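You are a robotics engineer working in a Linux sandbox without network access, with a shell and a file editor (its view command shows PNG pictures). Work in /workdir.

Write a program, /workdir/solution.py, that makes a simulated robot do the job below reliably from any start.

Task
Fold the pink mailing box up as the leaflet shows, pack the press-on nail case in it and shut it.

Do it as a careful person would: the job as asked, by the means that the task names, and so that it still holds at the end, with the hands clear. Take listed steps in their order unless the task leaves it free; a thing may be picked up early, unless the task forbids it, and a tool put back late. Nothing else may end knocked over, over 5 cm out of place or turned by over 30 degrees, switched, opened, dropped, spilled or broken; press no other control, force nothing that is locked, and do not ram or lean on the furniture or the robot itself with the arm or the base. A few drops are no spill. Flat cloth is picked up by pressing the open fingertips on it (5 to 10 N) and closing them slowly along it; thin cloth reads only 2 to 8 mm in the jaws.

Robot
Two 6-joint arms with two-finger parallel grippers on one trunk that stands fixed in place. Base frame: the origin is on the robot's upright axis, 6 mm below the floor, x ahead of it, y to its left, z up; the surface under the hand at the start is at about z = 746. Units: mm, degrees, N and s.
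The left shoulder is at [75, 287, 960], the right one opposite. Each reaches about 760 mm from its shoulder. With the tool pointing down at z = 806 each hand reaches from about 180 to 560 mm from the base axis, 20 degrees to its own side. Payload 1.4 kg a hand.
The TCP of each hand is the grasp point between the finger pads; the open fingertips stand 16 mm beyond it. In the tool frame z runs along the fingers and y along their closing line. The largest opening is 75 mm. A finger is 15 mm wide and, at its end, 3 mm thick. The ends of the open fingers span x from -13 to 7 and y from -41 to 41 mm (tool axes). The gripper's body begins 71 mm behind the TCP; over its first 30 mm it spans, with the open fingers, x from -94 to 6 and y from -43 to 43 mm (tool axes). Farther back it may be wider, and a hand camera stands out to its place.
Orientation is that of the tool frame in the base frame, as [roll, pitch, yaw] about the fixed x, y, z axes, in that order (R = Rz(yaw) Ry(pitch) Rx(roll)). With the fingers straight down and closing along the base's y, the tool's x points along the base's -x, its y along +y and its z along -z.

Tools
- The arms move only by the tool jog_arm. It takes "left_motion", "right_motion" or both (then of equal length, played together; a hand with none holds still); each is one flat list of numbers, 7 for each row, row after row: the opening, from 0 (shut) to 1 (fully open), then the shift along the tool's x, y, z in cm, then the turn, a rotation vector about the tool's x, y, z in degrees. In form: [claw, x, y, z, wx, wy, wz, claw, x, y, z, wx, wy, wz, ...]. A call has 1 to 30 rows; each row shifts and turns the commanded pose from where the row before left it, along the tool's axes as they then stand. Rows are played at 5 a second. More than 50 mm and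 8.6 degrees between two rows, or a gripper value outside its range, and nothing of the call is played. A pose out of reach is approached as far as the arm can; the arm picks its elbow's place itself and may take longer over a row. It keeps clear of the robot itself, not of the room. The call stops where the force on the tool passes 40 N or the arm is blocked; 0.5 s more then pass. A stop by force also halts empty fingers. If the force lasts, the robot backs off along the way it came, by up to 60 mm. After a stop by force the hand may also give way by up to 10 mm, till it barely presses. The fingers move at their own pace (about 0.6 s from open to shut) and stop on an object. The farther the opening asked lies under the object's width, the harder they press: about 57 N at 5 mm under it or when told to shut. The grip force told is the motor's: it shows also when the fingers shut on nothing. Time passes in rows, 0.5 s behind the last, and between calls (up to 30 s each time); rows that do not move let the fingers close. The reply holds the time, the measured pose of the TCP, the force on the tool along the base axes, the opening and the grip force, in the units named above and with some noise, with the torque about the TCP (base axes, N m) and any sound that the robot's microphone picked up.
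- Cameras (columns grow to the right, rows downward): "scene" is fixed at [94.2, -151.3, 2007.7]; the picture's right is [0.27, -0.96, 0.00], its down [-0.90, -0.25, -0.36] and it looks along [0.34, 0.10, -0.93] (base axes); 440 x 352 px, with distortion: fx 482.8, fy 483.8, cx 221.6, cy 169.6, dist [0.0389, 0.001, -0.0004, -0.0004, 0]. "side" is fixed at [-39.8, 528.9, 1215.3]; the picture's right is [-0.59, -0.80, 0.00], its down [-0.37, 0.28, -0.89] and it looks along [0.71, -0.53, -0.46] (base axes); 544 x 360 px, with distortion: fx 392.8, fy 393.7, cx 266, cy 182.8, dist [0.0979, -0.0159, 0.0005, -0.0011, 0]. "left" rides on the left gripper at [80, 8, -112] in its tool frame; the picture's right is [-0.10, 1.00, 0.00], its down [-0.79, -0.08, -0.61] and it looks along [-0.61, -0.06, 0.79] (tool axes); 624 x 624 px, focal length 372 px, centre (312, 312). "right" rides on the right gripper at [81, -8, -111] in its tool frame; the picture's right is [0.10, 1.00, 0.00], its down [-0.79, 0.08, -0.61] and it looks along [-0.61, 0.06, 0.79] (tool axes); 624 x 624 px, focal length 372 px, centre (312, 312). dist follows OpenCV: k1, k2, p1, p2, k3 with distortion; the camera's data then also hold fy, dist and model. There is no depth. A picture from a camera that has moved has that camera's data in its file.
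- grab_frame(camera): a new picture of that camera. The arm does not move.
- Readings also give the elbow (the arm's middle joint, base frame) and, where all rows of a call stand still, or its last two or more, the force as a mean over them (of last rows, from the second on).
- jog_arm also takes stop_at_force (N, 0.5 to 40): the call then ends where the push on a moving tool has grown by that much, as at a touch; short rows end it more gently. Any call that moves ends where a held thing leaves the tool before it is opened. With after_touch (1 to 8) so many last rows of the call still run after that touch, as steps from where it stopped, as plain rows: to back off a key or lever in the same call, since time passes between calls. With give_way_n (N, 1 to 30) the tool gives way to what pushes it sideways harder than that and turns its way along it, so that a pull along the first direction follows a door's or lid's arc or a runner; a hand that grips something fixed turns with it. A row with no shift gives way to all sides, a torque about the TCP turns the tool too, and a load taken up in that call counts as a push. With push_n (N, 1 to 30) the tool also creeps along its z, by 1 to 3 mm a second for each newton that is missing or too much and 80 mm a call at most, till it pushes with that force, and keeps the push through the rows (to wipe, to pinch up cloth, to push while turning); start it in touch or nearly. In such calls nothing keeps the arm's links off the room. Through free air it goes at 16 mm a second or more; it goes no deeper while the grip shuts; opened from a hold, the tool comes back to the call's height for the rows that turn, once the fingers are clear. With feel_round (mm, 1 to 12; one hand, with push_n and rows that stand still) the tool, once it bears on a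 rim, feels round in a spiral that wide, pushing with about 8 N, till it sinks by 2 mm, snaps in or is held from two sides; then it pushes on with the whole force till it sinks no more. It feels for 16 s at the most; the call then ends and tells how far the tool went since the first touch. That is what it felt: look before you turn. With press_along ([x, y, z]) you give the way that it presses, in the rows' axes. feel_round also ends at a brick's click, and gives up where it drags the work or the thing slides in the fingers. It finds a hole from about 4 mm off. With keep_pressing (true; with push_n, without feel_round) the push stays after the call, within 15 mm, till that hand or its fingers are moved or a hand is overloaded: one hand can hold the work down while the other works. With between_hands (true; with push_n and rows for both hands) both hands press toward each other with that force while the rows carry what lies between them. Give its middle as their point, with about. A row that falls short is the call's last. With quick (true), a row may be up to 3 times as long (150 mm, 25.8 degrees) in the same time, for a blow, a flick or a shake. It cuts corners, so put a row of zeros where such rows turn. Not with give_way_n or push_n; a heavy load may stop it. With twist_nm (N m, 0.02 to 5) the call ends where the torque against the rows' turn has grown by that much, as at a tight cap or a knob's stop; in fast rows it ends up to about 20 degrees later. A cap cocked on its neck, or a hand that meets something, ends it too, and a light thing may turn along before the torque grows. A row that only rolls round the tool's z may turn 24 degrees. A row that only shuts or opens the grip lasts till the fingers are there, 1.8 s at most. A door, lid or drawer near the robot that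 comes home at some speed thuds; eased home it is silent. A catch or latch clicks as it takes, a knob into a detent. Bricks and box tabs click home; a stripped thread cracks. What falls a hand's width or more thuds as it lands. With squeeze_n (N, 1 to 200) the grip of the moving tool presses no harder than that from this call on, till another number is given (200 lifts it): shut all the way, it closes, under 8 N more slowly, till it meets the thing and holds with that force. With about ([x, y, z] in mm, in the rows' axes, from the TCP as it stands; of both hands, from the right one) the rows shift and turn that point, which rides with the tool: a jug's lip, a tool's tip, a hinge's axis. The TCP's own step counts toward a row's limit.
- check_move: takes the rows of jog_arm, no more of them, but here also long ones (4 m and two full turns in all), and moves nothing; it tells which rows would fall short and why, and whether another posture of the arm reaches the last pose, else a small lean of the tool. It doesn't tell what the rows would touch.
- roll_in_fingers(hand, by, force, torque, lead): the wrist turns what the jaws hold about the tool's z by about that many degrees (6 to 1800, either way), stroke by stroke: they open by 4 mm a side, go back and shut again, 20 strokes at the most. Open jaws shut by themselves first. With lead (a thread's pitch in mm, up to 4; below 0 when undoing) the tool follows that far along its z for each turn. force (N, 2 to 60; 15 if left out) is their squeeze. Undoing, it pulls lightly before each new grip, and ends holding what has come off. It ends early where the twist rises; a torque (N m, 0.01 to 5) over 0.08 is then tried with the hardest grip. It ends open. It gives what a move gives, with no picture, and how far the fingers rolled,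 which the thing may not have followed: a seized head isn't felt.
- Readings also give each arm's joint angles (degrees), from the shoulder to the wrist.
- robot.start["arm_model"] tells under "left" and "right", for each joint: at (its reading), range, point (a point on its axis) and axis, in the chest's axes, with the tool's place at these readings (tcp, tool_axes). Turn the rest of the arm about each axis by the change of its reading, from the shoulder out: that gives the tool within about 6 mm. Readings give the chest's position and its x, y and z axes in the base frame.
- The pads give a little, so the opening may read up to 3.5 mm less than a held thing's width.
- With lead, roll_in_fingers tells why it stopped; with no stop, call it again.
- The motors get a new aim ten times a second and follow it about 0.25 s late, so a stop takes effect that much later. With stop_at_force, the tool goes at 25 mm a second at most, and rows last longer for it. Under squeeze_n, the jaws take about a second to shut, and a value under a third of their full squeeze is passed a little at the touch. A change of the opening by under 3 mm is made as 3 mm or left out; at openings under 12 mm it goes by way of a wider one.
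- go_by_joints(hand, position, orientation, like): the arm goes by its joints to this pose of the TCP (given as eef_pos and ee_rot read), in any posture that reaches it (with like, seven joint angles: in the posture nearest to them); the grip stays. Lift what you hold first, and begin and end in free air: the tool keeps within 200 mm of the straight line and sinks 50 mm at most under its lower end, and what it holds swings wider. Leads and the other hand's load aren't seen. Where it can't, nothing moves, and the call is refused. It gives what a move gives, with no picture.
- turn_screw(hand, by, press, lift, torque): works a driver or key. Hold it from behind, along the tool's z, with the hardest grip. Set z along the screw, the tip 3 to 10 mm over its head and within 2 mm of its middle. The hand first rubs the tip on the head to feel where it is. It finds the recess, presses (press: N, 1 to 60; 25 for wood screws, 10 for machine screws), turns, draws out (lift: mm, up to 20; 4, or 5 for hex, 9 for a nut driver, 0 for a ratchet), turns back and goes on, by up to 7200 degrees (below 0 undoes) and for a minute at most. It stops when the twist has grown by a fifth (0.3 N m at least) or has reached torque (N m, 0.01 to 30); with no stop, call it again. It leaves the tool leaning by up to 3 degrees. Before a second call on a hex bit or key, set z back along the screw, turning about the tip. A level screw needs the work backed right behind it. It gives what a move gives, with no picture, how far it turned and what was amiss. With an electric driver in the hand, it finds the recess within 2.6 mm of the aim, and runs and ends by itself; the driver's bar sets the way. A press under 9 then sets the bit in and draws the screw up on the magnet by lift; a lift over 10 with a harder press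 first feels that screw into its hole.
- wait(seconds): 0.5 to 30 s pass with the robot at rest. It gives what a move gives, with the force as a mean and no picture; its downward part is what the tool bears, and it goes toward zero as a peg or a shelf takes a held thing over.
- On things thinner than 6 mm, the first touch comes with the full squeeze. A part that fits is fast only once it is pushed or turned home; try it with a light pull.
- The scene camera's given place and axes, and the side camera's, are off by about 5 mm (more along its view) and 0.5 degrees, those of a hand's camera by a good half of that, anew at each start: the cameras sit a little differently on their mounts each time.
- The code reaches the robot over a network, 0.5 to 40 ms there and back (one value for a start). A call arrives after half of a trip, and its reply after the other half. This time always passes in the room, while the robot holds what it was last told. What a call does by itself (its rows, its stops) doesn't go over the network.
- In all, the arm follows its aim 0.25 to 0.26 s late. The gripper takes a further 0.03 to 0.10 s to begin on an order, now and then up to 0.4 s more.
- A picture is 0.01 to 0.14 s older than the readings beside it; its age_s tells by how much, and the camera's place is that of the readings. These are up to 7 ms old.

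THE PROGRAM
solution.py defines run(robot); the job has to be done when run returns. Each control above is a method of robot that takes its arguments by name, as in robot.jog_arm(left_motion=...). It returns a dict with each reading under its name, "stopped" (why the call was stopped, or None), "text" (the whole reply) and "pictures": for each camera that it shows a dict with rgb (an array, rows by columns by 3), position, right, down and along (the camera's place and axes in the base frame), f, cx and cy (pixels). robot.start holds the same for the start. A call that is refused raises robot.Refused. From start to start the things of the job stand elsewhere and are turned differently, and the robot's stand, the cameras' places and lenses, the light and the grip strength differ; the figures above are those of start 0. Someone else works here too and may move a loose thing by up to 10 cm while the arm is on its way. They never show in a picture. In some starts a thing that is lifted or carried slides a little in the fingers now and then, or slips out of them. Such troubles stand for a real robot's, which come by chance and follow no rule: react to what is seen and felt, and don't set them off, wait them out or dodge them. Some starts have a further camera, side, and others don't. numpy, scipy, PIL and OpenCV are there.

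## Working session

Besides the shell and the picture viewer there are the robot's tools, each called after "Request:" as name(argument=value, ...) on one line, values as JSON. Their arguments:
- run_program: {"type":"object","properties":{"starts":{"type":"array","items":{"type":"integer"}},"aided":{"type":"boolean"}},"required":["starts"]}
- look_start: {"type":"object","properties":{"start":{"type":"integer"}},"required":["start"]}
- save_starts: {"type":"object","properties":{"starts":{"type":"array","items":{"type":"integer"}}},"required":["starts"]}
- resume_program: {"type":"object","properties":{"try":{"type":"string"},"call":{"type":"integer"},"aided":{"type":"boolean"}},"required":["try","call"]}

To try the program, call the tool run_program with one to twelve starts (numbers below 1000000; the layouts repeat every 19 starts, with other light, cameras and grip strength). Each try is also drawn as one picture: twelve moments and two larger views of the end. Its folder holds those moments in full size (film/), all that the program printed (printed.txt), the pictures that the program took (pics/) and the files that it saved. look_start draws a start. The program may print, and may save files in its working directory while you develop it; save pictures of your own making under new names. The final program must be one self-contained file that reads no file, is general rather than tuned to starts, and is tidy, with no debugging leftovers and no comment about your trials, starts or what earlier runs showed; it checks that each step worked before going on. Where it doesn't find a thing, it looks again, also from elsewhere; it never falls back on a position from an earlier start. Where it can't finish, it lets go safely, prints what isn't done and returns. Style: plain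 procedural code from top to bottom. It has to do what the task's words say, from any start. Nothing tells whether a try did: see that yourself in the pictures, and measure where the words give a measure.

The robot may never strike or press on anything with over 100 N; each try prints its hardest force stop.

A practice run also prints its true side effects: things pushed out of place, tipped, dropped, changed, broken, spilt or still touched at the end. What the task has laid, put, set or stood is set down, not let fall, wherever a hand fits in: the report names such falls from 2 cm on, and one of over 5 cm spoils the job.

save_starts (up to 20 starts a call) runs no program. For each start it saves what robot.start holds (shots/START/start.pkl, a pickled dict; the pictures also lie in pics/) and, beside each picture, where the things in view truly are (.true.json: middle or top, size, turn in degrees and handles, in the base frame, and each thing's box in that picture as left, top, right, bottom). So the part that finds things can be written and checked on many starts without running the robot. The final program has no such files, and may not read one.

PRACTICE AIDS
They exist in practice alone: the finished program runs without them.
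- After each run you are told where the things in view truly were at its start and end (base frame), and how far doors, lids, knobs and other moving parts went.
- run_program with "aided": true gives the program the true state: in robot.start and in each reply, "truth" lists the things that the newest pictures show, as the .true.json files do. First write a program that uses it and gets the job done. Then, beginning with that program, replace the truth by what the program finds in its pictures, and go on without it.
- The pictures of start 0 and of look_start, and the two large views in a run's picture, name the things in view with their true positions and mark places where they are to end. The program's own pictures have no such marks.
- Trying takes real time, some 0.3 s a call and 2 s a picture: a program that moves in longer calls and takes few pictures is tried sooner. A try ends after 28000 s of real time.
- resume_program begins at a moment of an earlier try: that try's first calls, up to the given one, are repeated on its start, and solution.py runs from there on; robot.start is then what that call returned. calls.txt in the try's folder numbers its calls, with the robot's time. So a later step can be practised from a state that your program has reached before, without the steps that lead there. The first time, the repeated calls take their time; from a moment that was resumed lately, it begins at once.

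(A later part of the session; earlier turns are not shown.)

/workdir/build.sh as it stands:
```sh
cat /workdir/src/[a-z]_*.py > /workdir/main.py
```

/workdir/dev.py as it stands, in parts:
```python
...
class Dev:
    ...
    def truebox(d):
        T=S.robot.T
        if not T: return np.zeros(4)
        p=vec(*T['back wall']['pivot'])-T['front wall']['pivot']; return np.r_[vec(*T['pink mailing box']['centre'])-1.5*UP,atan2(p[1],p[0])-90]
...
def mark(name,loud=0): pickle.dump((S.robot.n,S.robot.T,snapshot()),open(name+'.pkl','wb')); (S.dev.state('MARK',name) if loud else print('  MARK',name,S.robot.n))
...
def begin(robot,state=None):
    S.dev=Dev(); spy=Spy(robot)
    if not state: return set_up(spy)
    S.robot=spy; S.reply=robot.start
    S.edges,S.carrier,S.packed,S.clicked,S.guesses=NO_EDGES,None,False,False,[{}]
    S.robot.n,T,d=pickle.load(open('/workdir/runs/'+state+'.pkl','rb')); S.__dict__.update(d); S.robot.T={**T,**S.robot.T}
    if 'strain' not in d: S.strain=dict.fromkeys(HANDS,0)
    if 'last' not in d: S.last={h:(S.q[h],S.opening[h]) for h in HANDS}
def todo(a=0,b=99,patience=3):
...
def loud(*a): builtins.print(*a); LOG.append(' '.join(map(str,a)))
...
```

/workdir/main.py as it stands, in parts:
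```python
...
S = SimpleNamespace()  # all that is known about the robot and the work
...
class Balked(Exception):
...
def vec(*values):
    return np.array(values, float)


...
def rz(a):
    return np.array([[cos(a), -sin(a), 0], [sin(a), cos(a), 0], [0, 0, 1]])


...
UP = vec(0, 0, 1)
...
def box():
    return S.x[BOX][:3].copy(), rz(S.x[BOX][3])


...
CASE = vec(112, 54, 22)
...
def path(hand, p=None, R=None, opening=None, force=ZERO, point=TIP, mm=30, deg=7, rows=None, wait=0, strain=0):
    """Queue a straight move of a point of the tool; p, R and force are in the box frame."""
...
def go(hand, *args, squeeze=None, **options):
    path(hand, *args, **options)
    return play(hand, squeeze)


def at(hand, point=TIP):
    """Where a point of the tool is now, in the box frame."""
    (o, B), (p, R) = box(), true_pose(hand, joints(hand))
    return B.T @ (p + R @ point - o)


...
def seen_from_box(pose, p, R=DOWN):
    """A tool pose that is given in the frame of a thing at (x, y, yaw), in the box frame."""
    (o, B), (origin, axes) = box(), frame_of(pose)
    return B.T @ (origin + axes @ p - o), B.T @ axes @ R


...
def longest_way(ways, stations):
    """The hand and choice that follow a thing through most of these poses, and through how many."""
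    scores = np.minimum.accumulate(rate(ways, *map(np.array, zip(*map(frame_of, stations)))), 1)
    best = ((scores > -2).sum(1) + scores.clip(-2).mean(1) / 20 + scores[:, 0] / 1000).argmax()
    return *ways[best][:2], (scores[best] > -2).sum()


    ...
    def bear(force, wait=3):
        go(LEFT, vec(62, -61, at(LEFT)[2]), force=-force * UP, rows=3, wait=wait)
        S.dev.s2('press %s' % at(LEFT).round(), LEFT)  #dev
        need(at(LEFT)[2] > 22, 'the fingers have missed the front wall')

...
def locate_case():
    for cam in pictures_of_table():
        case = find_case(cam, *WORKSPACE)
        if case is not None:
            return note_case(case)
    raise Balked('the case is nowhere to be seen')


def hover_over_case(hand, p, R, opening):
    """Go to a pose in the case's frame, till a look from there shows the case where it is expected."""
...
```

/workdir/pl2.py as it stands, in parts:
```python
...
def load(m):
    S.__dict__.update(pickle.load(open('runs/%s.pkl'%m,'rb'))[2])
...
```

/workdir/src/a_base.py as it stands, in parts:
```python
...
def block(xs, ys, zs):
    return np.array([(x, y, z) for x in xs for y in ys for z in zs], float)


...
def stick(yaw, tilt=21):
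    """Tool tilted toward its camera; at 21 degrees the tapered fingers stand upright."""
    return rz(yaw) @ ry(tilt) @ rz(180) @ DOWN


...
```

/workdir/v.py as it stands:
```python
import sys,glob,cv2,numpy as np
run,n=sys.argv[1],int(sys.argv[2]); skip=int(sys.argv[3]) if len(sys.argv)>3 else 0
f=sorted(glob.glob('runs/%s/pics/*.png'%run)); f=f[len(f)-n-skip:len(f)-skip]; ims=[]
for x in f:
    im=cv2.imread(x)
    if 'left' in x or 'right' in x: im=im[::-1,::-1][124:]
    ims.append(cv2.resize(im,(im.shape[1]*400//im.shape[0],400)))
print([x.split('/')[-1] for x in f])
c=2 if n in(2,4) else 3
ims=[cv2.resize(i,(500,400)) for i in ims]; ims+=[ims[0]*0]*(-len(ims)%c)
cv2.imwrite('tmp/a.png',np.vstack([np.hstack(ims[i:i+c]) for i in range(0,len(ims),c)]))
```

Request:
run_program(starts=[2,5,6,8,16,1], aided=true)

```text
start 2: the program ran to its end; ended at 951 s after 462 calls; force stops 0; side effects: none; picture: runs/089_start2/film.png
truly, at the start (base frame, mm): pink mailing box middle [470.0, 251.0, 740.0], turned 53.0 degrees; press-on nail case middle [680.0, -36.0, 750.0], turned -99.0 degrees; pink mailing box inside top [469.0, 252.0, 742.0], turned 53.0 degrees; pink mailing box left back ear middle [333.0, 219.0, 740.0], turned to 0.0 degrees (shut 90.0, open 0.0); pink mailing box left lid wing middle [268.0, 280.0, 740.0], turned to 0.0 degrees (shut 90.0, open 0.0); pink mailing box back wall middle [397.0, 305.0, 740.0], turned to -0.0 degrees (shut 90.0, open 0.0); pink mailing box lid middle [329.0, 357.0, 740.0], turned to 0.0 degrees (shut 90.0, open 0.0); pink mailing box left side middle [405.0, 164.0, 740.0], turned to 0.0 degrees (shut 90.0, open 0.0); pink mailing box lid flap middle [264.0, 405.0, 740.0], turned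 to 0.0 degrees (shut 90.0, open 0.0); pink mailing box right lid wing middle [385.0, 437.0, 740.0], turned to 0.0 degrees (shut 90.0, open 0.0); pink mailing box right back ear middle [462.0, 391.0, 740.0], turned to 0.0 degrees (shut 90.0, open 0.0); pink mailing box left front ear middle [479.0, 109.0, 740.0], turned to -0.0 degrees (shut 90.0, open 0.0); pink mailing box front wall middle [543.0, 196.0, 740.0], turned to -0.0 degrees (shut 90.0, open 0.0); pink mailing box right side middle [535.0, 337.0, 740.0], turned to 0.0 degrees (shut 90.0, open 0.0); pink mailing box wall top middle [562.0, 182.0, 740.0], turned to -0.0 degrees (shut 90.0, open 0.0); pink mailing box inner wall middle [582.0, 167.0, 740.0], turned to 0.0 degrees (shut 90.0, open 0.0)
truly, at the end (base frame, mm): pink mailing box middle [418.0, 50.0, 741.0], turned 15.0 degrees; press-on nail case middle [677.0, -28.0, 750.0], turned -98.0 degrees; pink mailing box inside top [418.0, 52.0, 742.0], turned 15.0 degrees; pink mailing box lid flap middle [356.0, 291.0, 756.0], turned to 61.0 degrees (shut 90.0, open 0.0); pink mailing box left lid wing middle [296.0, 203.0, 756.0], turned to 96.1 degrees (shut 90.0, open 0.0); pink mailing box lid middle [374.0, 221.0, 741.0], turned to 0.0 degrees (shut 90.0, open 0.0); pink mailing box right lid wing middle [451.0, 243.0, 756.0], turned to 97.6 degrees (shut 90.0, open 0.0); pink mailing box left back ear middle [342.0, 97.0, 762.0], turned to 92.4 degrees (shut 90.0, open 0.0); pink mailing box back wall middle [396.0, 138.0, 741.0], turned to -0.0 degrees (shut 90.0, open 0.0); pink mailing box right back ear middle [463.0, 129.0, 762.0], turned to 92.2 degrees (shut 90.0, open 0.0); pink mailing box left side middle [334.0, 28.0, 762.0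], turned to 88.6 degrees (shut 90.0, open 0.0); pink mailing box left front ear middle [377.0, -29.0, 763.0], turned to 89.5 degrees (shut 90.0, open 0.0); pink mailing box wall top middle [435.0, -14.0, 784.0], turned to 81.1 degrees (shut 90.0, open 0.0); pink mailing box right side middle [503.0, 72.0, 762.0], turned to 88.6 degrees (shut 90.0, open 0.0); pink mailing box front wall middle [436.0, -17.0, 762.0], turned to 89.4 degrees (shut 90.0, open 0.0); pink mailing box inner wall middle [434.0, -10.0, 763.0], turned to 97.8 degrees (shut 90.0, open 0.0)
truly, parts that move: pink mailing box left back ear turns from 90 (shut) to 0 (open) degrees: 0 at the start, -5.5 to 172 on the way, 92.4 at the end; pink mailing box left lid wing turns from 90 (shut) to 0 (open) degrees: 0 at the start, 0 to 172 on the way, 96.1 at the end; pink mailing box back wall turns from 90 (shut) to 0 (open) degrees: -0 at the start, -0.4 to 0.8 on the way, -0 at the end; pink mailing box lid turns from 90 (shut) to 0 (open) degrees: 0 at the start, -0.2 to 0.2 on the way, 0 at the end; pink mailing box left side turns from 90 (shut) to 0 (open) degrees: 0 at the start, 0 to 137.4 on the way, 88.6 at the end; pink mailing box lid flap turns from 90 (shut) to 0 (open) degrees: 0 at the start, 0 to 120.5 on the way, 61 at the end; pink mailing box right lid wing turns from 90 (shut) to 0 (open) degrees: 0 at the start, 0 to 172 on the way, 97.6 at the end; pink mailing box right back ear turns from 90 (shut) to 0 (open) degrees: 0 at the start, -8.5 to 172 on the way, 92.2 at the end
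Trouble with packing the case: the case cannot be brought into reach
Trouble with packing the case: the case cannot be brought into reach
Trouble with packing the case: the case cannot be brought into reach
Trouble with packing the case: the case cannot be brought into reach
end | b -0 l 0 f 61 w 96 98 e 92 92 s 89 89 t 81 [418.  50. 740.  15.]

start 5: the program ran to its end; ended at 873 s after 377 calls; force stops 0; side effects: none; picture: runs/089_start5/film.png
truly, at the start (base frame, mm): pink mailing box middle [499.0, -32.0, 750.0], turned 17.0 degrees; press-on nail case middle [598.0, -318.0, 759.0], turned 46.0 degrees; pink mailing box inside top [499.0, -31.0, 751.0], turned 17.0 degrees; pink mailing box left back ear middle [370.0, 23.0, 750.0], turned to 0.0 degrees (shut 90.0, open 0.0); pink mailing box left lid wing middle [353.0, 111.0, 750.0], turned to 0.0 degrees (shut 90.0, open 0.0); pink mailing box left side middle [396.0, -64.0, 750.0], turned to 0.0 degrees (shut 90.0, open 0.0); pink mailing box lid middle [448.0, 136.0, 750.0], turned to 0.0 degrees (shut 90.0, open 0.0); pink mailing box back wall middle [473.0, 55.0, 750.0], turned to -0.0 degrees (shut 90.0, open 0.0); pink mailing box lid flap middle [424.0, 214.0, 750.0], turned to 0.0 degrees (shut 90.0, open 0.0); pink mailing box left front ear middle [423.0, -152.0, 750.0], turned to -0.0 degrees (shut 90.0, open 0.0); pink mailing box right lid wing middle [541.0, 168.0, 750.0], turned to 0.0 degrees (shut 90.0, open 0.0); pink mailing box front wall middle [525.0, -119.0, 750.0], turned to -0.0 degrees (shut 90.0, open 0.0); pink mailing box right back ear middle [576.0, 85.0, 750.0], turned to 0.0 degrees (shut 90.0, open 0.0); pink mailing box wall top middle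 [533.0, -143.0, 750.0], turned to -0.0 degrees (shut 90.0, open 0.0); pink mailing box right side middle [603.0, -1.0, 750.0], turned to 0.0 degrees (shut 90.0, open 0.0); pink mailing box inner wall middle [540.0, -166.0, 750.0], turned to 0.0 degrees (shut 90.0, open 0.0)
truly, at the end (base frame, mm): pink mailing box middle [395.0, 47.0, 750.0], turned 13.0 degrees; press-on nail case middle [598.0, -318.0, 759.0], turned 46.0 degrees; pink mailing box inside top [395.0, 48.0, 751.0], turned 13.0 degrees; pink mailing box lid flap middle [338.0, 291.0, 763.0], turned to 49.8 degrees (shut 90.0, open 0.0); pink mailing box lid middle [355.0, 218.0, 750.0], turned to -0.0 degrees (shut 90.0, open 0.0); pink mailing box left lid wing middle [259.0, 199.0, 750.0], turned to 0.1 degrees (shut 90.0, open 0.0); pink mailing box right lid wing middle [450.0, 243.0, 750.0], turned to 0.1 degrees (shut 90.0, open 0.0); pink mailing box left back ear middle [320.0, 96.0, 771.0], turned to 92.3 degrees (shut 90.0, open 0.0); pink mailing box back wall middle [374.0, 135.0, 750.0], turned to 0.0 degrees (shut 90.0, open 0.0); pink mailing box right back ear middle [440.0, 124.0, 770.0], turned to 91.3 degrees (shut 90.0, open 0.0); pink mailing box left side middle [311.0, 27.0, 771.0], turned to 89.8 degrees (shut 90.0, open 0.0); pink mailing box left front ear middle [352.0, -31.0, 771.0], turned to 89.5 degrees (shut 90.0, open 0.0); pink mailing box wall top middle [410.0, -18.0, 793.0], turned to 93.4 degrees (shut 90.0, open 0.0); pink mailing box right side middle [479.0, 66.0, 771.0], turned to 91.7 degrees (shut 90.0, open 0.0); pink mailing box front wall middle [411.0, -21.0, 771.0], turned to 89.3 degrees (shut 90.0, open 0.0); pink mailing box inner wall middle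 [409.0, -14.0, 771.0], turned to 85.6 degrees (shut 90.0, open 0.0)
truly, parts that move: pink mailing box left back ear turns from 90 (shut) to 0 (open) degrees: 0 at the start, -0.3 to 172 on the way, 92.3 at the end; pink mailing box left lid wing turns from 90 (shut) to 0 (open) degrees: 0 at the start, 0 to 0.1 on the way, 0.1 at the end; pink mailing box left side turns from 90 (shut) to 0 (open) degrees: 0 at the start, 0 to 134.3 on the way, 89.8 at the end; pink mailing box lid turns from 90 (shut) to 0 (open) degrees: 0 at the start, -0.7 to 0.2 on the way, -0 at the end; pink mailing box back wall turns from 90 (shut) to 0 (open) degrees: -0 at the start, -1.3 to 0.4 on the way, 0 at the end; pink mailing box lid flap turns from 90 (shut) to 0 (open) degrees: 0 at the start, 0 to 102.5 on the way, 49.8 at the end; pink mailing box left front ear turns from 90 (shut) to 0 (open) degrees: -0 at the start, -0.4 to 172 on the way, 89.5 at the end; pink mailing box right lid wing turns from 90 (shut) to 0 (open) degrees: 0 at the start, 0 to 0.1 on the way, 0.1 at the end
Trouble with the front wall: the inner wall does not go over the ears
Trouble with the front wall: left hand, row 7 (row 7: the arm would meet the other arm; short by 22.0 mm and 0.0 degrees)
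While letting go: left hand, row 1 (row 1: the arm would meet the other arm; short by 26.0 mm and 1.0 degrees)
Trouble with the front wall: it does not look done
Trouble with the front wall: it does not look done
end | b 0 l -0 f 50 w 0 0 e 92 91 s 90 92 t 93 [395.  47. 748.  13.]

start 6: the program ran to its end; ended at 956 s after 492 calls; force stops 0; side effects: none; picture: runs/089_start6/film.png
truly, at the start (base frame, mm): pink mailing box middle [379.0, 116.0, 739.0], turned -142.0 degrees; press-on nail case middle [594.0, -145.0, 748.0], turned -158.0 degrees; pink mailing box inside top [380.0, 114.0, 740.0], turned -142.0 degrees; pink mailing box front wall middle [323.0, 187.0, 739.0], turned to -0.0 degrees (shut 90.0, open 0.0); pink mailing box wall top middle [307.0, 206.0, 739.0], turned to -0.0 degrees (shut 90.0, open 0.0); pink mailing box inner wall middle [292.0, 225.0, 739.0], turned to 0.0 degrees (shut 90.0, open 0.0); pink mailing box left front ear middle [406.0, 255.0, 739.0], turned to -0.0 degrees (shut 90.0, open 0.0); pink mailing box left side middle [464.0, 183.0, 739.0], turned to 0.0 degrees (shut 90.0, open 0.0); pink mailing box right front ear middle [237.0, 121.0, 739.0], turned to -0.0 degrees (shut 90.0, open 0.0); pink mailing box right side middle [294.0, 48.0, 739.0], turned to 0.0 degrees (shut 90.0, open 0.0); pink mailing box back wall middle [435.0, 44.0, 739.0], turned to -0.0 degrees (shut 90.0, open 0.0); pink mailing box left back ear middle [520.0, 112.0, 739.0], turned to 0.0 degrees (shut 90.0, open 0.0); pink mailing box right back ear middle [350.0, -22.0, 739.0], turned to 0.0 degrees (shut 90.0, open 0.0); leaflet middle [526.0, 402.0, 870.0], turned -35.0 degrees; pink mailing box lid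 middle [488.0, -23.0, 739.0], turned to 0.0 degrees (shut 90.0, open 0.0); pink mailing box left lid wing middle [567.0, 36.0, 739.0], turned to 0.0 degrees (shut 90.0, open 0.0)
truly, at the end (base frame, mm): pink mailing box middle [418.0, -14.0, 739.0], turned 14.0 degrees; press-on nail case middle [417.0, -8.0, 751.0], turned -166.0 degrees; pink mailing box inside top [418.0, -12.0, 740.0], turned 14.0 degrees; leaflet middle [526.0, 402.0, 870.0], turned -35.0 degrees; pink mailing box left front ear middle [377.0, -92.0, 761.0], turned to 89.5 degrees (shut 90.0, open 0.0); pink mailing box wall top middle [434.0, -78.0, 783.0], turned to 78.9 degrees (shut 90.0, open 0.0); pink mailing box front wall middle [435.0, -81.0, 760.0], turned to 89.4 degrees (shut 90.0, open 0.0); pink mailing box inner wall middle [433.0, -74.0, 762.0], turned to 100.0 degrees (shut 90.0, open 0.0); pink mailing box lid flap middle [432.0, -70.0, 763.0], turned to 86.0 degrees (shut 90.0, open 0.0); pink mailing box back wall middle [401.0, 54.0, 760.0], turned to 87.2 degrees (shut 90.0, open 0.0); pink mailing box left side middle [334.0, -35.0, 760.0], turned to 89.2 degrees (shut 90.0, open 0.0); pink mailing box left back ear middle [341.0, 35.0, 761.0], turned to 89.6 degrees (shut 90.0, open 0.0); pink mailing box left lid wing middle [339.0, -29.0, 765.0], turned to 96.0 degrees (shut 90.0, open 0.0); pink mailing box right back ear middle [462.0, 66.0, 761.0], turned to 89.6 degrees (shut 90.0, open 0.0); pink mailing box lid middle [416.0, -7.0, 781.0], turned to 93.5 degrees (shut 90.0, open 0.0); pink mailing box right front ear middle [492.0, -63.0, 761.0], turned to 89.5 degrees (shut 90.0, open 0.0)
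truly, parts that move: pink mailing box front wall turns from 90 (shut) to 0 (open) degrees: -0 at the start, -0.3 to 92 on the way, 89.4 at the end; pink mailing box wall top turns from 90 (shut) to 0 (open) degrees: -0 at the start, -0.2 to 81.8 on the way, 78.9 at the end; pink mailing box inner wall turns from 90 (shut) to 0 (open) degrees: 0 at the start, 0 to 130 on the way, 100 at the end; pink mailing box left front ear turns from 90 (shut) to 0 (open) degrees: -0 at the start, -5.7 to 172 on the way, 89.5 at the end; pink mailing box left side turns from 90 (shut) to 0 (open) degrees: 0 at the start, 0 to 137.3 on the way, 89.2 at the end; pink mailing box right front ear turns from 90 (shut) to 0 (open) degrees: -0 at the start, -3.6 to 172 on the way, 89.5 at the end; pink mailing box right side turns from 90 (shut) to 0 (open) degrees: 0 at the start, 0 to 136.3 on the way, 89.2 at the end; pink mailing box back wall turns from 90 (shut) to 0 (open) degrees: -0 at the start, -0.9 to 90.7 on the way, 87.2 at the end
end | b 87 l 94 f 86 w 96 98 e 90 90 s 89 89 t 79 [418. -14. 738.  14.]

start 8: the program ran to its end; ended at 1031 s after 506 calls; force stops 0; side effects: none; picture: runs/089_start8/film.png
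truly, at the start (base frame, mm): pink mailing box middle [404.0, 152.0, 746.0], turned 61.0 degrees; press-on nail case middle [563.0, -47.0, 756.0], turned -124.0 degrees; pink mailing box inside top [403.0, 153.0, 748.0], turned 61.0 degrees; pink mailing box back wall middle [325.0, 196.0, 746.0], turned to -0.0 degrees (shut 90.0, open 0.0); pink mailing box lid middle [250.0, 237.0, 746.0], turned to 0.0 degrees (shut 90.0, open 0.0); pink mailing box left back ear middle [273.0, 101.0, 746.0], turned to 0.0 degrees (shut 90.0, open 0.0); pink mailing box left lid wing middle [200.0, 152.0, 746.0], turned to 0.0 degrees (shut 90.0, open 0.0); pink mailing box lid flap middle [179.0, 276.0, 746.0], turned to 0.0 degrees (shut 90.0, open 0.0); pink mailing box right lid wing middle [295.0, 324.0, 746.0], turned to 0.0 degrees (shut 90.0, open 0.0); pink mailing box right back ear middle [377.0, 290.0, 746.0], turned to 0.0 degrees (shut 90.0, open 0.0); pink mailing box left side middle [352.0, 57.0, 746.0], turned to 0.0 degrees (shut 90.0, open 0.0); pink mailing box right side middle [456.0, 247.0, 746.0], turned to 0.0 degrees (shut 90.0, open 0.0); pink mailing box front wall middle [484.0, 108.0, 746.0], turned to -0.0 degrees (shut 90.0, open 0.0); pink mailing box left front ear middle [433.0, 12.0, 746.0], turned to -0.0 degrees (shut 90.0, open 0.0); pink mailing box wall top middle [505.0, 96.0, 746.0], turned to -0.0 degrees (shut 90.0, open 0.0); pink mailing box right front ear middle [537.0, 202.0, 746.0], turned to -0.0 degrees (shut 90.0, open 0.0)
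truly, at the end (base frame, mm): pink mailing box middle [420.0, -3.0, 746.0], turned 18.0 degrees; press-on nail case middle [434.0, 6.0, 759.0], turned -162.0 degrees; pink mailing box inside top [420.0, -2.0, 748.0], turned 18.0 degrees; pink mailing box left front ear middle [384.0, -84.0, 768.0], turned to 89.5 degrees (shut 90.0, open 0.0); leaflet middle [587.0, 396.0, 878.0], turned -52.0 degrees; pink mailing box wall top middle [441.0, -66.0, 790.0], turned to 86.7 degrees (shut 90.0, open 0.0); pink mailing box back wall middle [399.0, 64.0, 768.0], turned to 87.2 degrees (shut 90.0, open 0.0); pink mailing box left back ear middle [341.0, 40.0, 768.0], turned to 89.4 degrees (shut 90.0, open 0.0); pink mailing box front wall middle [442.0, -69.0, 768.0], turned to 89.3 degrees (shut 90.0, open 0.0); pink mailing box left side middle [338.0, -30.0, 768.0], turned to 89.4 degrees (shut 90.0, open 0.0); pink mailing box right back ear middle [459.0, 79.0, 768.0], turned to 89.4 degrees (shut 90.0, open 0.0); pink mailing box inner wall middle [440.0, -62.0, 769.0], turned to 92.3 degrees (shut 90.0, open 0.0); pink mailing box left lid wing middle [342.0, -23.0, 771.0], turned to 95.5 degrees (shut 90.0, open 0.0); pink mailing box lid flap middle [438.0, -58.0, 768.0], turned to 85.0 degrees (shut 90.0, open 0.0); pink mailing box lid middle [418.0, 3.0, 787.0], turned to 94.5 degrees (shut 90.0, open 0.0); pink mailing box right front ear middle [497.0, -48.0, 768.0], turned to 89.5 degrees (shut 90.0, open 0.0)
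truly, parts that move: pink mailing box back wall turns from 90 (shut) to 0 (open) degrees: -0 at the start, -0.7 to 90.7 on the way, 87.2 at the end; pink mailing box lid turns from 90 (shut) to 0 (open) degrees: 0 at the start, 0 to 94.5 on the way, 94.5 at the end; pink mailing box left back ear turns from 90 (shut) to 0 (open) degrees: 0 at the start, -0.8 to 172 on the way, 89.4 at the end; pink mailing box left lid wing turns from 90 (shut) to 0 (open) degrees: 0 at the start, 0 to 172 on the way, 95.5 at the end; pink mailing box lid flap turns from 90 (shut) to 0 (open) degrees: 0 at the start, 0 to 103.1 on the way, 85 at the end; pink mailing box right lid wing turns from 90 (shut) to 0 (open) degrees: 0 at the start, 0 to 172 on the way, 97 at the end; pink mailing box right back ear turns from 90 (shut) to 0 (open) degrees: 0 at the start, -11.3 to 172 on the way, 89.4 at the end; pink mailing box left side turns from 90 (shut) to 0 (open) degrees: 0 at the start, 0 to 134.6 on the way, 89.4 at the end
Trouble with the front wall: the inner wall does not go over the ears
end | b 87 l 94 f 85 w 96 97 e 89 89 s 89 89 t 87 [420.  -3. 744.  18.]

start 16: the program ran to its end; ended at 612 s after 261 calls; force stops 0; side effects: none; picture: runs/089_start16/film.png
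truly, at the start (base frame, mm): pink mailing box middle [347.0, 76.0, 744.0], turned 40.0 degrees; press-on nail case middle [381.0, -203.0, 754.0], turned 118.0 degrees; pink mailing box inside top [346.0, 77.0, 746.0], turned 40.0 degrees; pink mailing box back wall middle [288.0, 145.0, 744.0], turned to -0.0 degrees (shut 90.0, open 0.0); pink mailing box left front ear middle [325.0, -65.0, 744.0], turned to -0.0 degrees (shut 90.0, open 0.0); pink mailing box right back ear middle [371.0, 214.0, 744.0], turned to 0.0 degrees (shut 90.0, open 0.0); pink mailing box lid middle [233.0, 210.0, 744.0], turned to 0.0 degrees (shut 90.0, open 0.0); pink mailing box left back ear middle [206.0, 74.0, 744.0], turned to 0.0 degrees (shut 90.0, open 0.0); pink mailing box right side middle [429.0, 146.0, 744.0], turned to 0.0 degrees (shut 90.0, open 0.0); pink mailing box right lid wing middle [306.0, 276.0, 744.0], turned to 0.0 degrees (shut 90.0, open 0.0); pink mailing box left side middle [265.0, 6.0, 744.0], turned to 0.0 degrees (shut 90.0, open 0.0); pink mailing box left lid wing middle [156.0, 148.0, 744.0], turned to 0.0 degrees (shut 90.0, open 0.0); pink mailing box front wall middle [406.0, 7.0, 744.0], turned to -0.0 degrees (shut 90.0, open 0.0); pink mailing box inner wall middle [438.0, -31.0, 744.0], turned to 0.0 degrees (shut 90.0, open 0.0); pink mailing box wall top middle [422.0, -12.0, 744.0], turned to -0.0 degrees (shut 90.0, open 0.0); pink mailing box lid flap middle [180.0, 272.0, 744.0], turned to 0.0 degrees (shut 90.0, open 0.0)
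truly, at the end (base frame, mm): pink mailing box middle [409.0, 48.0, 744.0], turned 14.0 degrees; press-on nail case middle [453.0, -273.0, 754.0], turned 118.0 degrees; pink mailing box inside top [409.0, 50.0, 746.0], turned 14.0 degrees; pink mailing box lid flap middle [346.0, 298.0, 744.0], turned to 0.0 degrees (shut 90.0, open 0.0); pink mailing box lid middle [366.0, 219.0, 744.0], turned to -0.0 degrees (shut 90.0, open 0.0); pink mailing box left lid wing middle [270.0, 198.0, 744.0], turned to 0.1 degrees (shut 90.0, open 0.0); pink mailing box right lid wing middle [460.0, 246.0, 744.0], turned to 0.0 degrees (shut 90.0, open 0.0); pink mailing box left back ear middle [326.0, 94.0, 772.0], turned to 93.0 degrees (shut 90.0, open 0.0); pink mailing box back wall middle [387.0, 136.0, 744.0], turned to -0.0 degrees (shut 90.0, open 0.0); pink mailing box right back ear middle [458.0, 128.0, 770.0], turned to 92.0 degrees (shut 90.0, open 0.0); pink mailing box inner wall middle [431.0, -38.0, 805.0], turned to 42.4 degrees (shut 90.0, open 0.0); pink mailing box left front ear middle [360.0, -31.0, 773.0], turned to 91.2 degrees (shut 90.0, open 0.0); pink mailing box wall top middle [433.0, -45.0, 782.0], turned to 16.7 degrees (shut 90.0, open 0.0); pink mailing box left side middle [319.0, 25.0, 765.0], turned to 72.8 degrees (shut 90.0, open 0.0); pink mailing box front wall middle [429.0, -31.0, 761.0], turned to 53.1 degrees (shut 90.0, open 0.0); pink mailing box right side middle [497.0, 71.0, 765.0], turned to 78.0 degrees (shut 90.0, open 0.0)
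truly, parts that move: pink mailing box back wall turns from 90 (shut) to 0 (open) degrees: -0 at the start, -0.3 to 0.5 on the way, -0 at the end; pink mailing box left front ear turns from 90 (shut) to 0 (open) degrees: -0 at the start, -3.9 to 172 on the way, 91.2 at the end; pink mailing box right back ear turns from 90 (shut) to 0 (open) degrees: 0 at the start, -8.1 to 172 on the way, 92 at the end; pink mailing box lid turns from 90 (shut) to 0 (open) degrees: 0 at the start, 0 to 0.3 on the way, -0 at the end; pink mailing box left back ear turns from 90 (shut) to 0 (open) degrees: 0 at the start, -3.9 to 172 on the way, 93 at the end; pink mailing box right side turns from 90 (shut) to 0 (open) degrees: 0 at the start, 0 to 140.5 on the way, 78 at the end; pink mailing box right lid wing turns from 90 (shut) to 0 (open) degrees: 0 at the start, 0 to 0 on the way, 0 at the end; pink mailing box left side turns from 90 (shut) to 0 (open) degrees: 0 at the start, 0 to 136.6 on the way, 72.8 at the end
Trouble with the front wall: the inner wall does not go over the ears
Trouble with the front wall: the box is not where it was
Trouble with the front wall: the box is not where it was
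Trouble with the front wall: the box is not where it was
end | b -0 l -0 f 0 w 0 0 e 93 92 s 73 78 t 17 [409.  48. 742.  14.]

start 1: the program ran to its end; ended at 1030 s after 523 calls; force stops 1, the hardest at 48 N; side effects: none; picture: runs/089_start1/film.png
truly, at the start (base frame, mm): pink mailing box middle [491.0, 52.0, 736.0], turned 46.0 degrees; press-on nail case middle [602.0, -168.0, 746.0], turned 167.0 degrees; pink mailing box inside top [490.0, 53.0, 738.0], turned 46.0 degrees; pink mailing box left lid wing middle [294.0, 105.0, 736.0], turned to 0.0 degrees (shut 90.0, open 0.0); pink mailing box lid middle [364.0, 174.0, 736.0], turned to 0.0 degrees (shut 90.0, open 0.0); pink mailing box left back ear middle [352.0, 36.0, 736.0], turned to 0.0 degrees (shut 90.0, open 0.0); pink mailing box lid flap middle [305.0, 230.0, 736.0], turned to 0.0 degrees (shut 90.0, open 0.0); pink mailing box back wall middle [426.0, 115.0, 736.0], turned to -0.0 degrees (shut 90.0, open 0.0); pink mailing box left side middle [417.0, -26.0, 736.0], turned to 0.0 degrees (shut 90.0, open 0.0); pink mailing box left front ear middle [484.0, -90.0, 736.0], turned to -0.0 degrees (shut 90.0, open 0.0); pink mailing box right lid wing middle [430.0, 247.0, 736.0], turned to 0.0 degrees (shut 90.0, open 0.0); pink mailing box right back ear middle [501.0, 192.0, 736.0], turned to 0.0 degrees (shut 90.0, open 0.0); pink mailing box right side middle [566.0, 130.0, 736.0], turned to 0.0 degrees (shut 90.0, open 0.0); pink mailing box front wall middle [557.0, -11.0, 736.0], turned to -0.0 degrees (shut 90.0, open 0.0); pink mailing box wall top middle [575.0, -28.0, 736.0], turned to -0.0 degrees (shut 90.0, open 0.0); pink mailing box inner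 wall middle [593.0, -45.0, 736.0], turned to 0.0 degrees (shut 90.0, open 0.0)
truly, at the end (base frame, mm): pink mailing box middle [420.0, -3.0, 736.0], turned 15.0 degrees; press-on nail case middle [416.0, -1.0, 749.0], turned -165.0 degrees; pink mailing box inside top [419.0, -2.0, 738.0], turned 15.0 degrees; pink mailing box left front ear middle [379.0, -82.0, 758.0], turned to 89.5 degrees (shut 90.0, open 0.0); pink mailing box wall top middle [437.0, -67.0, 780.0], turned to 86.8 degrees (shut 90.0, open 0.0); pink mailing box back wall middle [401.0, 65.0, 758.0], turned to 87.2 degrees (shut 90.0, open 0.0); pink mailing box left back ear middle [342.0, 44.0, 758.0], turned to 89.4 degrees (shut 90.0, open 0.0); pink mailing box front wall middle [438.0, -70.0, 758.0], turned to 89.3 degrees (shut 90.0, open 0.0); pink mailing box inner wall middle [436.0, -63.0, 759.0], turned to 92.2 degrees (shut 90.0, open 0.0); pink mailing box lid flap middle [434.0, -59.0, 760.0], turned to 85.8 degrees (shut 90.0, open 0.0); pink mailing box right back ear middle [463.0, 77.0, 758.0], turned to 89.4 degrees (shut 90.0, open 0.0); pink mailing box left side middle [336.0, -26.0, 758.0], turned to 89.3 degrees (shut 90.0, open 0.0); pink mailing box left lid wing middle [341.0, -20.0, 762.0], turned to 95.1 degrees (shut 90.0, open 0.0); pink mailing box lid middle [418.0, 4.0, 778.0], turned to 93.7 degrees (shut 90.0, open 0.0); pink mailing box right front ear middle [494.0, -51.0, 758.0], turned to 89.5 degrees (shut 90.0, open 0.0); pink mailing box right lid wing middle [496.0, 22.0, 762.0], turned to 97.5 degrees (shut 90.0, open 0.0)
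truly, parts that move: pink mailing box left lid wing turns from 90 (shut) to 0 (open) degrees: 0 at the start, 0 to 172 on the way, 95.1 at the end; pink mailing box lid turns from 90 (shut) to 0 (open) degrees: 0 at the start, -0.1 to 93.7 on the way, 93.7 at the end; pink mailing box left back ear turns from 90 (shut) to 0 (open) degrees: 0 at the start, -8.5 to 172 on the way, 89.4 at the end; pink mailing box lid flap turns from 90 (shut) to 0 (open) degrees: 0 at the start, 0 to 125.5 on the way, 85.8 at the end; pink mailing box back wall turns from 90 (shut) to 0 (open) degrees: -0 at the start, -0.6 to 90.7 on the way, 87.2 at the end; pink mailing box left side turns from 90 (shut) to 0 (open) degrees: 0 at the start, 0 to 138.7 on the way, 89.3 at the end; pink mailing box left front ear turns from 90 (shut) to 0 (open) degrees: -0 at the start, -8.5 to 172 on the way, 89.5 at the end; pink mailing box right lid wing turns from 90 (shut) to 0 (open) degrees: 0 at the start, 0 to 172 on the way, 97.5 at the end
Trouble with the back ears: left hand, stopped in row 20 (left hand): the force on the tool passed its limit at 48 N (the readings are from after the stop); the commanded pose is now the measured one
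end | b 87 l 94 f 86 w 95 98 e 89 89 s 89 89 t 87 [420.  -3. 734.  15.]
```

```bash
cd /workdir; cat > fw.sh <<'EOF'
for r in "$@"; do echo "== $r"; awk '/done the inner wall/{p=1} p{print} /done the front wall/{exit}' runs/$r/dev.txt | sed -E 's/(back|lid|flap|bear.|wing.)=[-0-9]+\([-0-9]+\) ?//g; s/\. / /g; s/\.\]/]/g; s/ 7[2-5][0-9] / /; s/ +/ /g; s/-0\b/0/g' | grep -v MARK | awk '/over/{n++; if(n>2 && n%5) next} !/over/{n=0} {print}' | cut -c1-170 | head -${N:-14}; done
EOF
N=9 sh fw.sh 089_start5 089_start16 089_start8 089_start1 089_start2 089_start6
```

```text
== 089_start5
 done the inner wall's crease #221 [396 41 14] est [ 6 1 -3 0] inner=28(30) sideL=66(65) fearL=91(92) sideR=70(70) fearR=94(94) 
 arc w53 F [0 0 0] | 85 9 48 | s 66 70 e 91 94 [396 41 14]
 over 58 w53 F [ 0 3 -5] | 91 14 56 | s 68 92 e 106 94 [396 42 13]
 over 54 w53 F [ 0 1 -10] | 91 18 59 | s 69 92 e 110 94 [396 42 14]
 over 49 w53 F [ 0 1 -11] | 91 31 58 | s 77 92 e 119 94 [396 42 13]
 over 43 w53 F [ 0 1 -13] | 91 54 47 | s 90 92 e 128 94 [396 42 13]
 trouble #242 [396 42 13] est [ 5 1 -2 1] front=91(0) top=58(0) inner=47(28) sideL=92(66) fearL=127(92) sideR=92(72) fearR=94(94) 
 arc w53 F [0 0 0] | 77 38 36 | s 70 73 e 91 94 [393 42 13]
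 over 57 w53 F [0 3 -5] | 91 38 40 | s 74 92 e 112 94 [393 42 13]
== 089_start16
 done the inner wall's crease #195 [409 54 10] est [-3 -2 -1 0] inner=31(32) sideL=67(67) fearL=91(92) sideR=78(77) fearR=93(94) 
 drew l 3/3 [-93.1 0 17.2] w2.5
 to [410 50 15] #203 [413 47 15] est [-4 -1 -1 0] inner=31(31) sideL=66(66) fearL=91(91) sideR=78(77) fearR=93(94) 
 arc w53 F [0 0 0] | 83 8 51 | s 66 78 e 91 93 [413 47 15]
 over 57 w53 F [ 0 3 -5] | 92 13 58 | s 68 89 e 107 115 [413 48 15]
 over 53 w53 F [ 0 1 -10] | 92 13 63 | s 69 89 e 109 116 [413 48 15]
 over 48 w54 F [ 0 1 -11] | 92 15 72 | s 75 90 e 115 128 [413 48 15]
 over 43 w54 F [ 0 1 -13] | 92 27 72 | s 84 90 e 121 136 [413 48 15]
 trouble #223 [414 48 15] est [-5 -3 -1 0] front=92(0) top=34(0) inner=71(30) sideL=89(67) fearL=122(91) sideR=90(78) fearR=118(93) 
== 089_start8
 done the inner wall's crease #185 [401 51 14] est [-6 0 -4 0] inner=34(35) sideL=65(64) fearL=92(93) sideR=73(73) fearR=93(93) 
 drew l 3/3 [-94 0 16.8] w2.3
 to [410 50 15] #193 [418 47 15] est [-9 2 -4 0] inner=34(37) sideL=62(63) fearL=92(90) sideR=73(72) fearR=93(94) 
 arc w53 F [0 0 0] | 84 8 55 | s 62 73 e 94 93 [417 47 15]
 over 58 w52 F [ 0 3 -5] | 91 13 58 | s 64 92 e 110 94 [418 48 15]
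 over 55 w53 F [ 0 1 -10] | 91 13 63 | s 66 92 e 112 94 [418 48 15]
 over 51 w53 F [ 0 1 -11] | 91 20 65 | s 71 92 e 120 94 [418 48 15]
 over 46 w53 F [ 0 1 -13] | 91 39 56 | s 82 92 e 133 94 [418 48 15]
 trouble #213 [418 49 15] est [-9 0 -4 0] front=91(0) top=49(0) inner=50(33) sideL=90(62) fearL=139(92) sideR=92(74) fearR=94(92) 
== 089_start1
 done the inner wall's crease #217 [409 59 16] est [ 1 -10 2 -2] inner=29(30) sideL=68(67) fearL=92(93) sideR=68(68) fearR=93(94) 
 arc w53 F [0 0 0] | 83 9 50 | s 68 68 e 92 93 [410 59 16]
 over 57 w53 F [ 0 3 -5] | 92 14 57 | s 70 91 e 104 114 [410 59 16]
 over 53 w53 F [ 0 1 -10] | 92 14 62 | s 72 91 e 106 116 [410 59 16]
 over 47 w53 F [ 0 1 -11] | 92 14 77 | s 78 91 e 109 117 [410 59 16]
 over 40 w53 F [ 0 1 -13] | 91 14 96 | s 86 92 e 107 109 [410 60 16]
 pinch w14 F [0 0 0] | 91 46 126 | s 88 92 e 90 90 [411 58 17]
 pinch w10 F [ 0 0 -2] | 91 54 122 | s 89 92 e 90 90 [410 62 17]
 press [ 61 -58 46] w17 F [ 0 0 -8] | 91 58 120 | s 88 92 e 90 90 [409 62 16]
== 089_start2
 done the inner wall's crease #187 [408 84 13] est [-1 3 3 1] inner=33(34) sideL=69(67) fearL=93(94) sideR=73(72) fearR=93(94) 
 arc w53 F [0 0 0] | 83 9 55 | s 69 73 e 93 93 [408 85 13]
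 over 58 w52 F [ 0 3 -5] | 91 13 59 | s 71 92 e 102 94 [408 85 13]
 over 54 w53 F [ 0 1 -10] | 91 13 66 | s 73 92 e 104 94 [408 85 13]
 over 49 w53 F [ 0 1 -11] | 91 18 76 | s 79 92 e 108 94 [408 85 13]
 pinch w12 F [0 0 0] | 91 51 123 | s 87 92 e 90 90 [409 83 14]
 pinch w9 F [ 0 0 -2] | 91 58 121 | s 88 92 e 90 90 [412 84 13]
 press [ 59 -60 48] w18 F [ 0 0 -8] | 91 58 120 | s 88 92 e 90 90 [411 84 13]
 press [ 57 -57 41] w18 F [ 0 0 -20] | 91 60 119 | s 88 92 e 90 90 [410 84 13]
== 089_start6
 done the inner wall's crease #204 [395 49 14] est [ 1 -2 -1 0] inner=26(28) sideL=70(69) fearL=92(93) sideR=70(69) fearR=93(94) 
 arc w53 F [0 0 0] | 86 9 46 | s 70 70 e 92 93 [395 49 14]
 over 56 w53 F [0 3 -5] | 92 15 56 | s 72 91 e 103 116 [395 49 13]
 over 53 w53 F [ 0 1 -10] | 92 15 64 | s 73 91 e 105 117 [395 50 13]
 over 47 w53 F [ 0 1 -11] | 92 15 80 | s 79 91 e 108 125 [395 50 13]
 pinch w10 F [0 0 0] | 91 54 123 | s 87 91 e 90 90 [395 48 15]
 pinch w9 F [ 0 0 -2] | 91 58 121 | s 88 91 e 90 90 [397 48 13]
 press [ 61 -62 48] w19 F [ 0 0 -8] | 91 59 121 | s 88 91 e 90 90 [396 48 13]
 press [ 59 -60 43] w19 F [ 0 0 -20] | 91 59 121 | s 88 91 e 90 90 [396 48 13]
```

```bash
cd /workdir && cat > sq.sh <<'EOF'
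sed -E 's/(front|top|inner|side.|.ear.|wing.|flap|back|lid)=[-0-9]+\([-0-9]+\) ?//g; s/\. / /g; s/\.\]/]/g; s/ +/ /g; s/-0\b/0/g' | cut -c1-160
EOF
awk '/done the lid.s flap/{p=1} p' runs/089_start2/dev.txt | sh sq.sh | head -12; for r in 8 16; do grep -B1 -A3 'shift case' runs/089_start$r/dev.txt | sh sq.sh | head -12; done; grep -B8 -A3 'Trouble' runs/089_start1/dev.txt | sh sq.sh
```

```text
 done the lid's flap #385 [418 50 740 15] est [0 7 2 0] 
 shift case [675.2 -41.4 261 ] [595.2 -61.4 742 ] right 8 [28 0 22]
 case r 1.08 [-2.9 12.3 4 ] [-7.7 6.9 4 ]
 shift case [660.5 -40.4 260 ] [590.5 -50.4 742 ] right 7 [28 0 22]
 case r 1.08 [0.5 12.2 3 ] [-4 7.7 2 ]
 shift case [660.5 -40.4 260 ] [590.5 -50.4 742 ] right 7 [28 0 22]
 case r 1.09 [0.5 14.1 4 ] [-4 9.7 3 ]
Trouble with packing the case: the case cannot be brought into reach
 trouble #402 [418 50 740 15] est [0 7 2 0] 
 shift case [661.4 -39.2 261 ] [591.4 -59.2 742 ] right 8 [28 0 22]
 case r 1.09 [0.7 12.1 3 ] [-4.3 7.9 3 ]
 shift case [661.4 -39.2 261 ] [591.4 -59.2 742 ] right 8 [28 0 22]
 done the right hand's survey #32 [404 152 744 61] est [-6 3 -4 0] 
 shift case [558.9 -49.8 236 ] [608.9 -79.8 740.7] right 6 [28 0 22]
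 case r 1.16 [-10 0.2 -2 ] [-14.1 -2.9 -2 ]
 MARK s3 39
 done making room #39 [404 152 744 61] est [-6 3 -4 0] 
 done the right hand's survey #32 [347 76 742 41] est [-1 0 -2 -1] 
 shift case [ 383.8 -202.3 118 ] [ 453.8 -282.3 740.3] right 10 [ 0 0 22]
 case r 1.02 [-2.6 -3.6 0 ] [ 0.2 -3 0 ]
 MARK s3 40
 done making room #40 [347 76 742 41] est [-1 0 -2 -1] 
 sideR l fan-10 est 16 true 18 [-3.5 -3 ] 0/53 0/52 L21 0/45 0/45 20/44 45/39
 sideR l fan-10 est 30 true 28 [-2.2 -3.3] L0 18/41 18/40 33/40 61/38
 sideR l fan-10 est 36 true 34 [-3.6 -3.2] L1 29/37 29/37 44/37 72/35
 sideR l fan-10 est 71 true 71 34/67 51/62 75/51 108/30 121/26 127/22 136/18
 MARK s6 140
 done the right side #140 [413 55 734 16] est [ 1 -6 1 -1] 
 low score 6 (-3)
 stop 150 stopped in row 20 (left hand): the force on the tool passed its limit at 48 N (the readings are from after the stop); the commanded pose is now the me
Trouble with the back ears: left hand, stopped in row 20 (left hand): the force on the tool passed its limit at 48 N (the readings are from after the stop); the
 trouble #150 [413 55 734 16] est [0 -8 1 -1] 
 bearL est 94 true 92 max 172 side 90 w 12
 bearR est 92 true 92 max 172 side 90 w 6
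```

```bash
cd /workdir && cat > lg7.py <<'EOF'
import pickle,numpy as np,sys
np.set_printoptions(precision=0,suppress=True,linewidth=200)
L=pickle.load(open('runs/%s/log.pkl'%sys.argv[1],'rb')); a,b=map(int,sys.argv[2:4])
f=lambda v:' '.join('%.0f'%x for x in v)
for r in L:
    if a<=r['n']<=b: print(r['n'],' | '.join('%s p %s F %s q %s'%(h[0],f(r[h+'_eef_pos']),f(r[h+'_wrist_force']),f(np.delete(r[h+'_joint angles'],2))) for h in sys.argv[4:]))
EOF
python3 lg7.py 089_start2 387 393 right; python3 lg7.py 089_start1 145 152 left right; python3 - <<'EOF'
import re,glob
print(open('/workdir/runs/089_start2/calls.txt').read().split('\n')[388:392])
print(len(glob.glob('/workdir/runs/089_start2/pics/*.png')))
EOF
python3 v.py 089_start2 2 3
```

```text
388 r p 662 -82 813 F -2 -1 2 q 20 64 53 18 90 -1
390 r p 585 -104 824 F -0 -0 -0 q 20 44 90 2 87 -4
391 r p 306 -301 1019 F 2 1 2 q -0 -0 95 80 90 -0
393 r p 644 -80 813 F 1 0 0 q 21 59 63 13 92 1
145 l p 310 299 1018 F 2 -1 0 q 0 -0 96 78 90 0 | r p 425 -30 754 F 4 2 20 q 34 44 97 19 75 -38
146 l p 265 134 814 F 1 0 1 q 30 8 137 27 62 -66 | r p 424 -30 754 F 4 2 21 q 34 44 97 19 75 -37
148 l p 285 124 765 F -1 0 -0 q 36 20 136 9 80 -22 | r p 431 -29 761 F 1 -1 7 q 34 44 97 18 75 -37
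149 l p 285 124 765 F 0 1 0 q 36 20 136 9 80 -22 | r p 431 -29 762 F 1 -0 5 q 34 44 97 18 75 -37
150 l p 285 124 765 F -1 1 1 q 36 20 136 9 80 -22 | r p 432 -30 762 F -1 -1 2 q 34 44 97 18 75 -37
151 l p 284 124 765 F 0 -0 0 q 36 20 136 9 80 -22 | r p 432 -30 762 F 0 -0 0 q 34 44 97 18 75 -37
152 l p 305 301 1021 F -1 -0 -1 q -0 -1 95 80 90 -0 | r p 432 -30 762 F -1 -0 1 q 34 44 97 18 75 -37
['389 780.1 s grab_frame', '390 785.0 s jog_arm', '391 788.4 s jog_arm', '392 788.4 s grab_frame']
103
['501_scene.png', '503_right.png']
```

View /workdir/tmp/a.png

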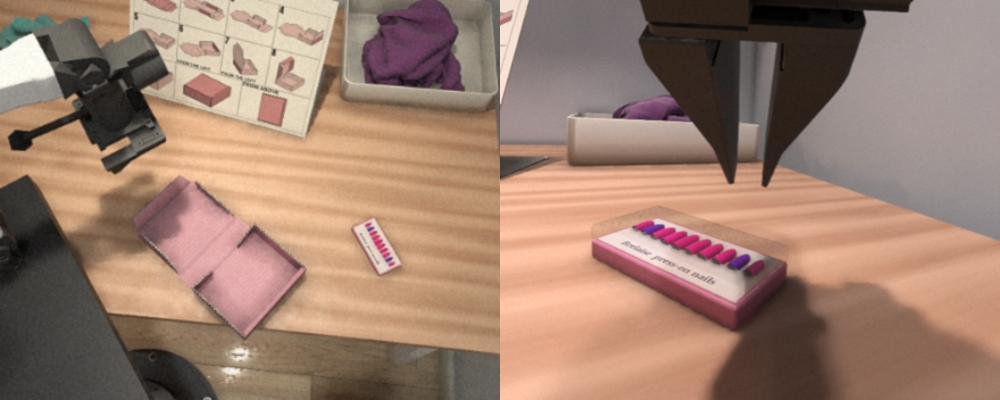

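```bash
cd /workdir && cat > solution.py <<'EOF'
import sys; sys.path.insert(0,'/workdir')
from dev import *
@guard
def run(robot):
    begin(robot); todo(0,3,3); locate_case(); mark('c')
    def C():
        c=S.robot.T['press-on nail case']; return vec(*c['centre'][:2],c['yaw'])
    def rel(h):
        c=C(); o,B=box(); return (rz(c[2]).T@(o+B@at(h)-[*c[:2],S.dev.truebox()[2]])).round()
    for F in (4,9):
        ways = [(hand, (p, R), tilt / 10, [(p, R)]) for hand in HANDS for p in block((-28, 0, 28), [0], CASE[2:]) for yaw in range(0, 360, 15) for tilt in (22, 35, 45) for R in [stick(yaw, tilt)]]
        st=np.linspace(S.case,S.case+[-40,-10,0],4)
        hand,(p,R),count=longest_way(ways,st)
        hover_over_case(hand,p+40*UP,R,14)
        poses=[seen_from_box(s,p,R) for s in np.linspace(S.case,S.case+[-40,-10,0],4)]
        go(hand,poses[0][0]+6*UP,poses[0][1],mm=12); loud(hand,rel(hand),S.reply[hand+'_wrist_force'])
        for pose in poses:
            go(hand,*pose,force=-F*UP,rows=2); loud(F,rel(hand),S.reply[hand+'_wrist_force'],C())
        go(hand,poses[-1][0]+50*UP); locate_case()
EOF
```

```text
(no output)
```

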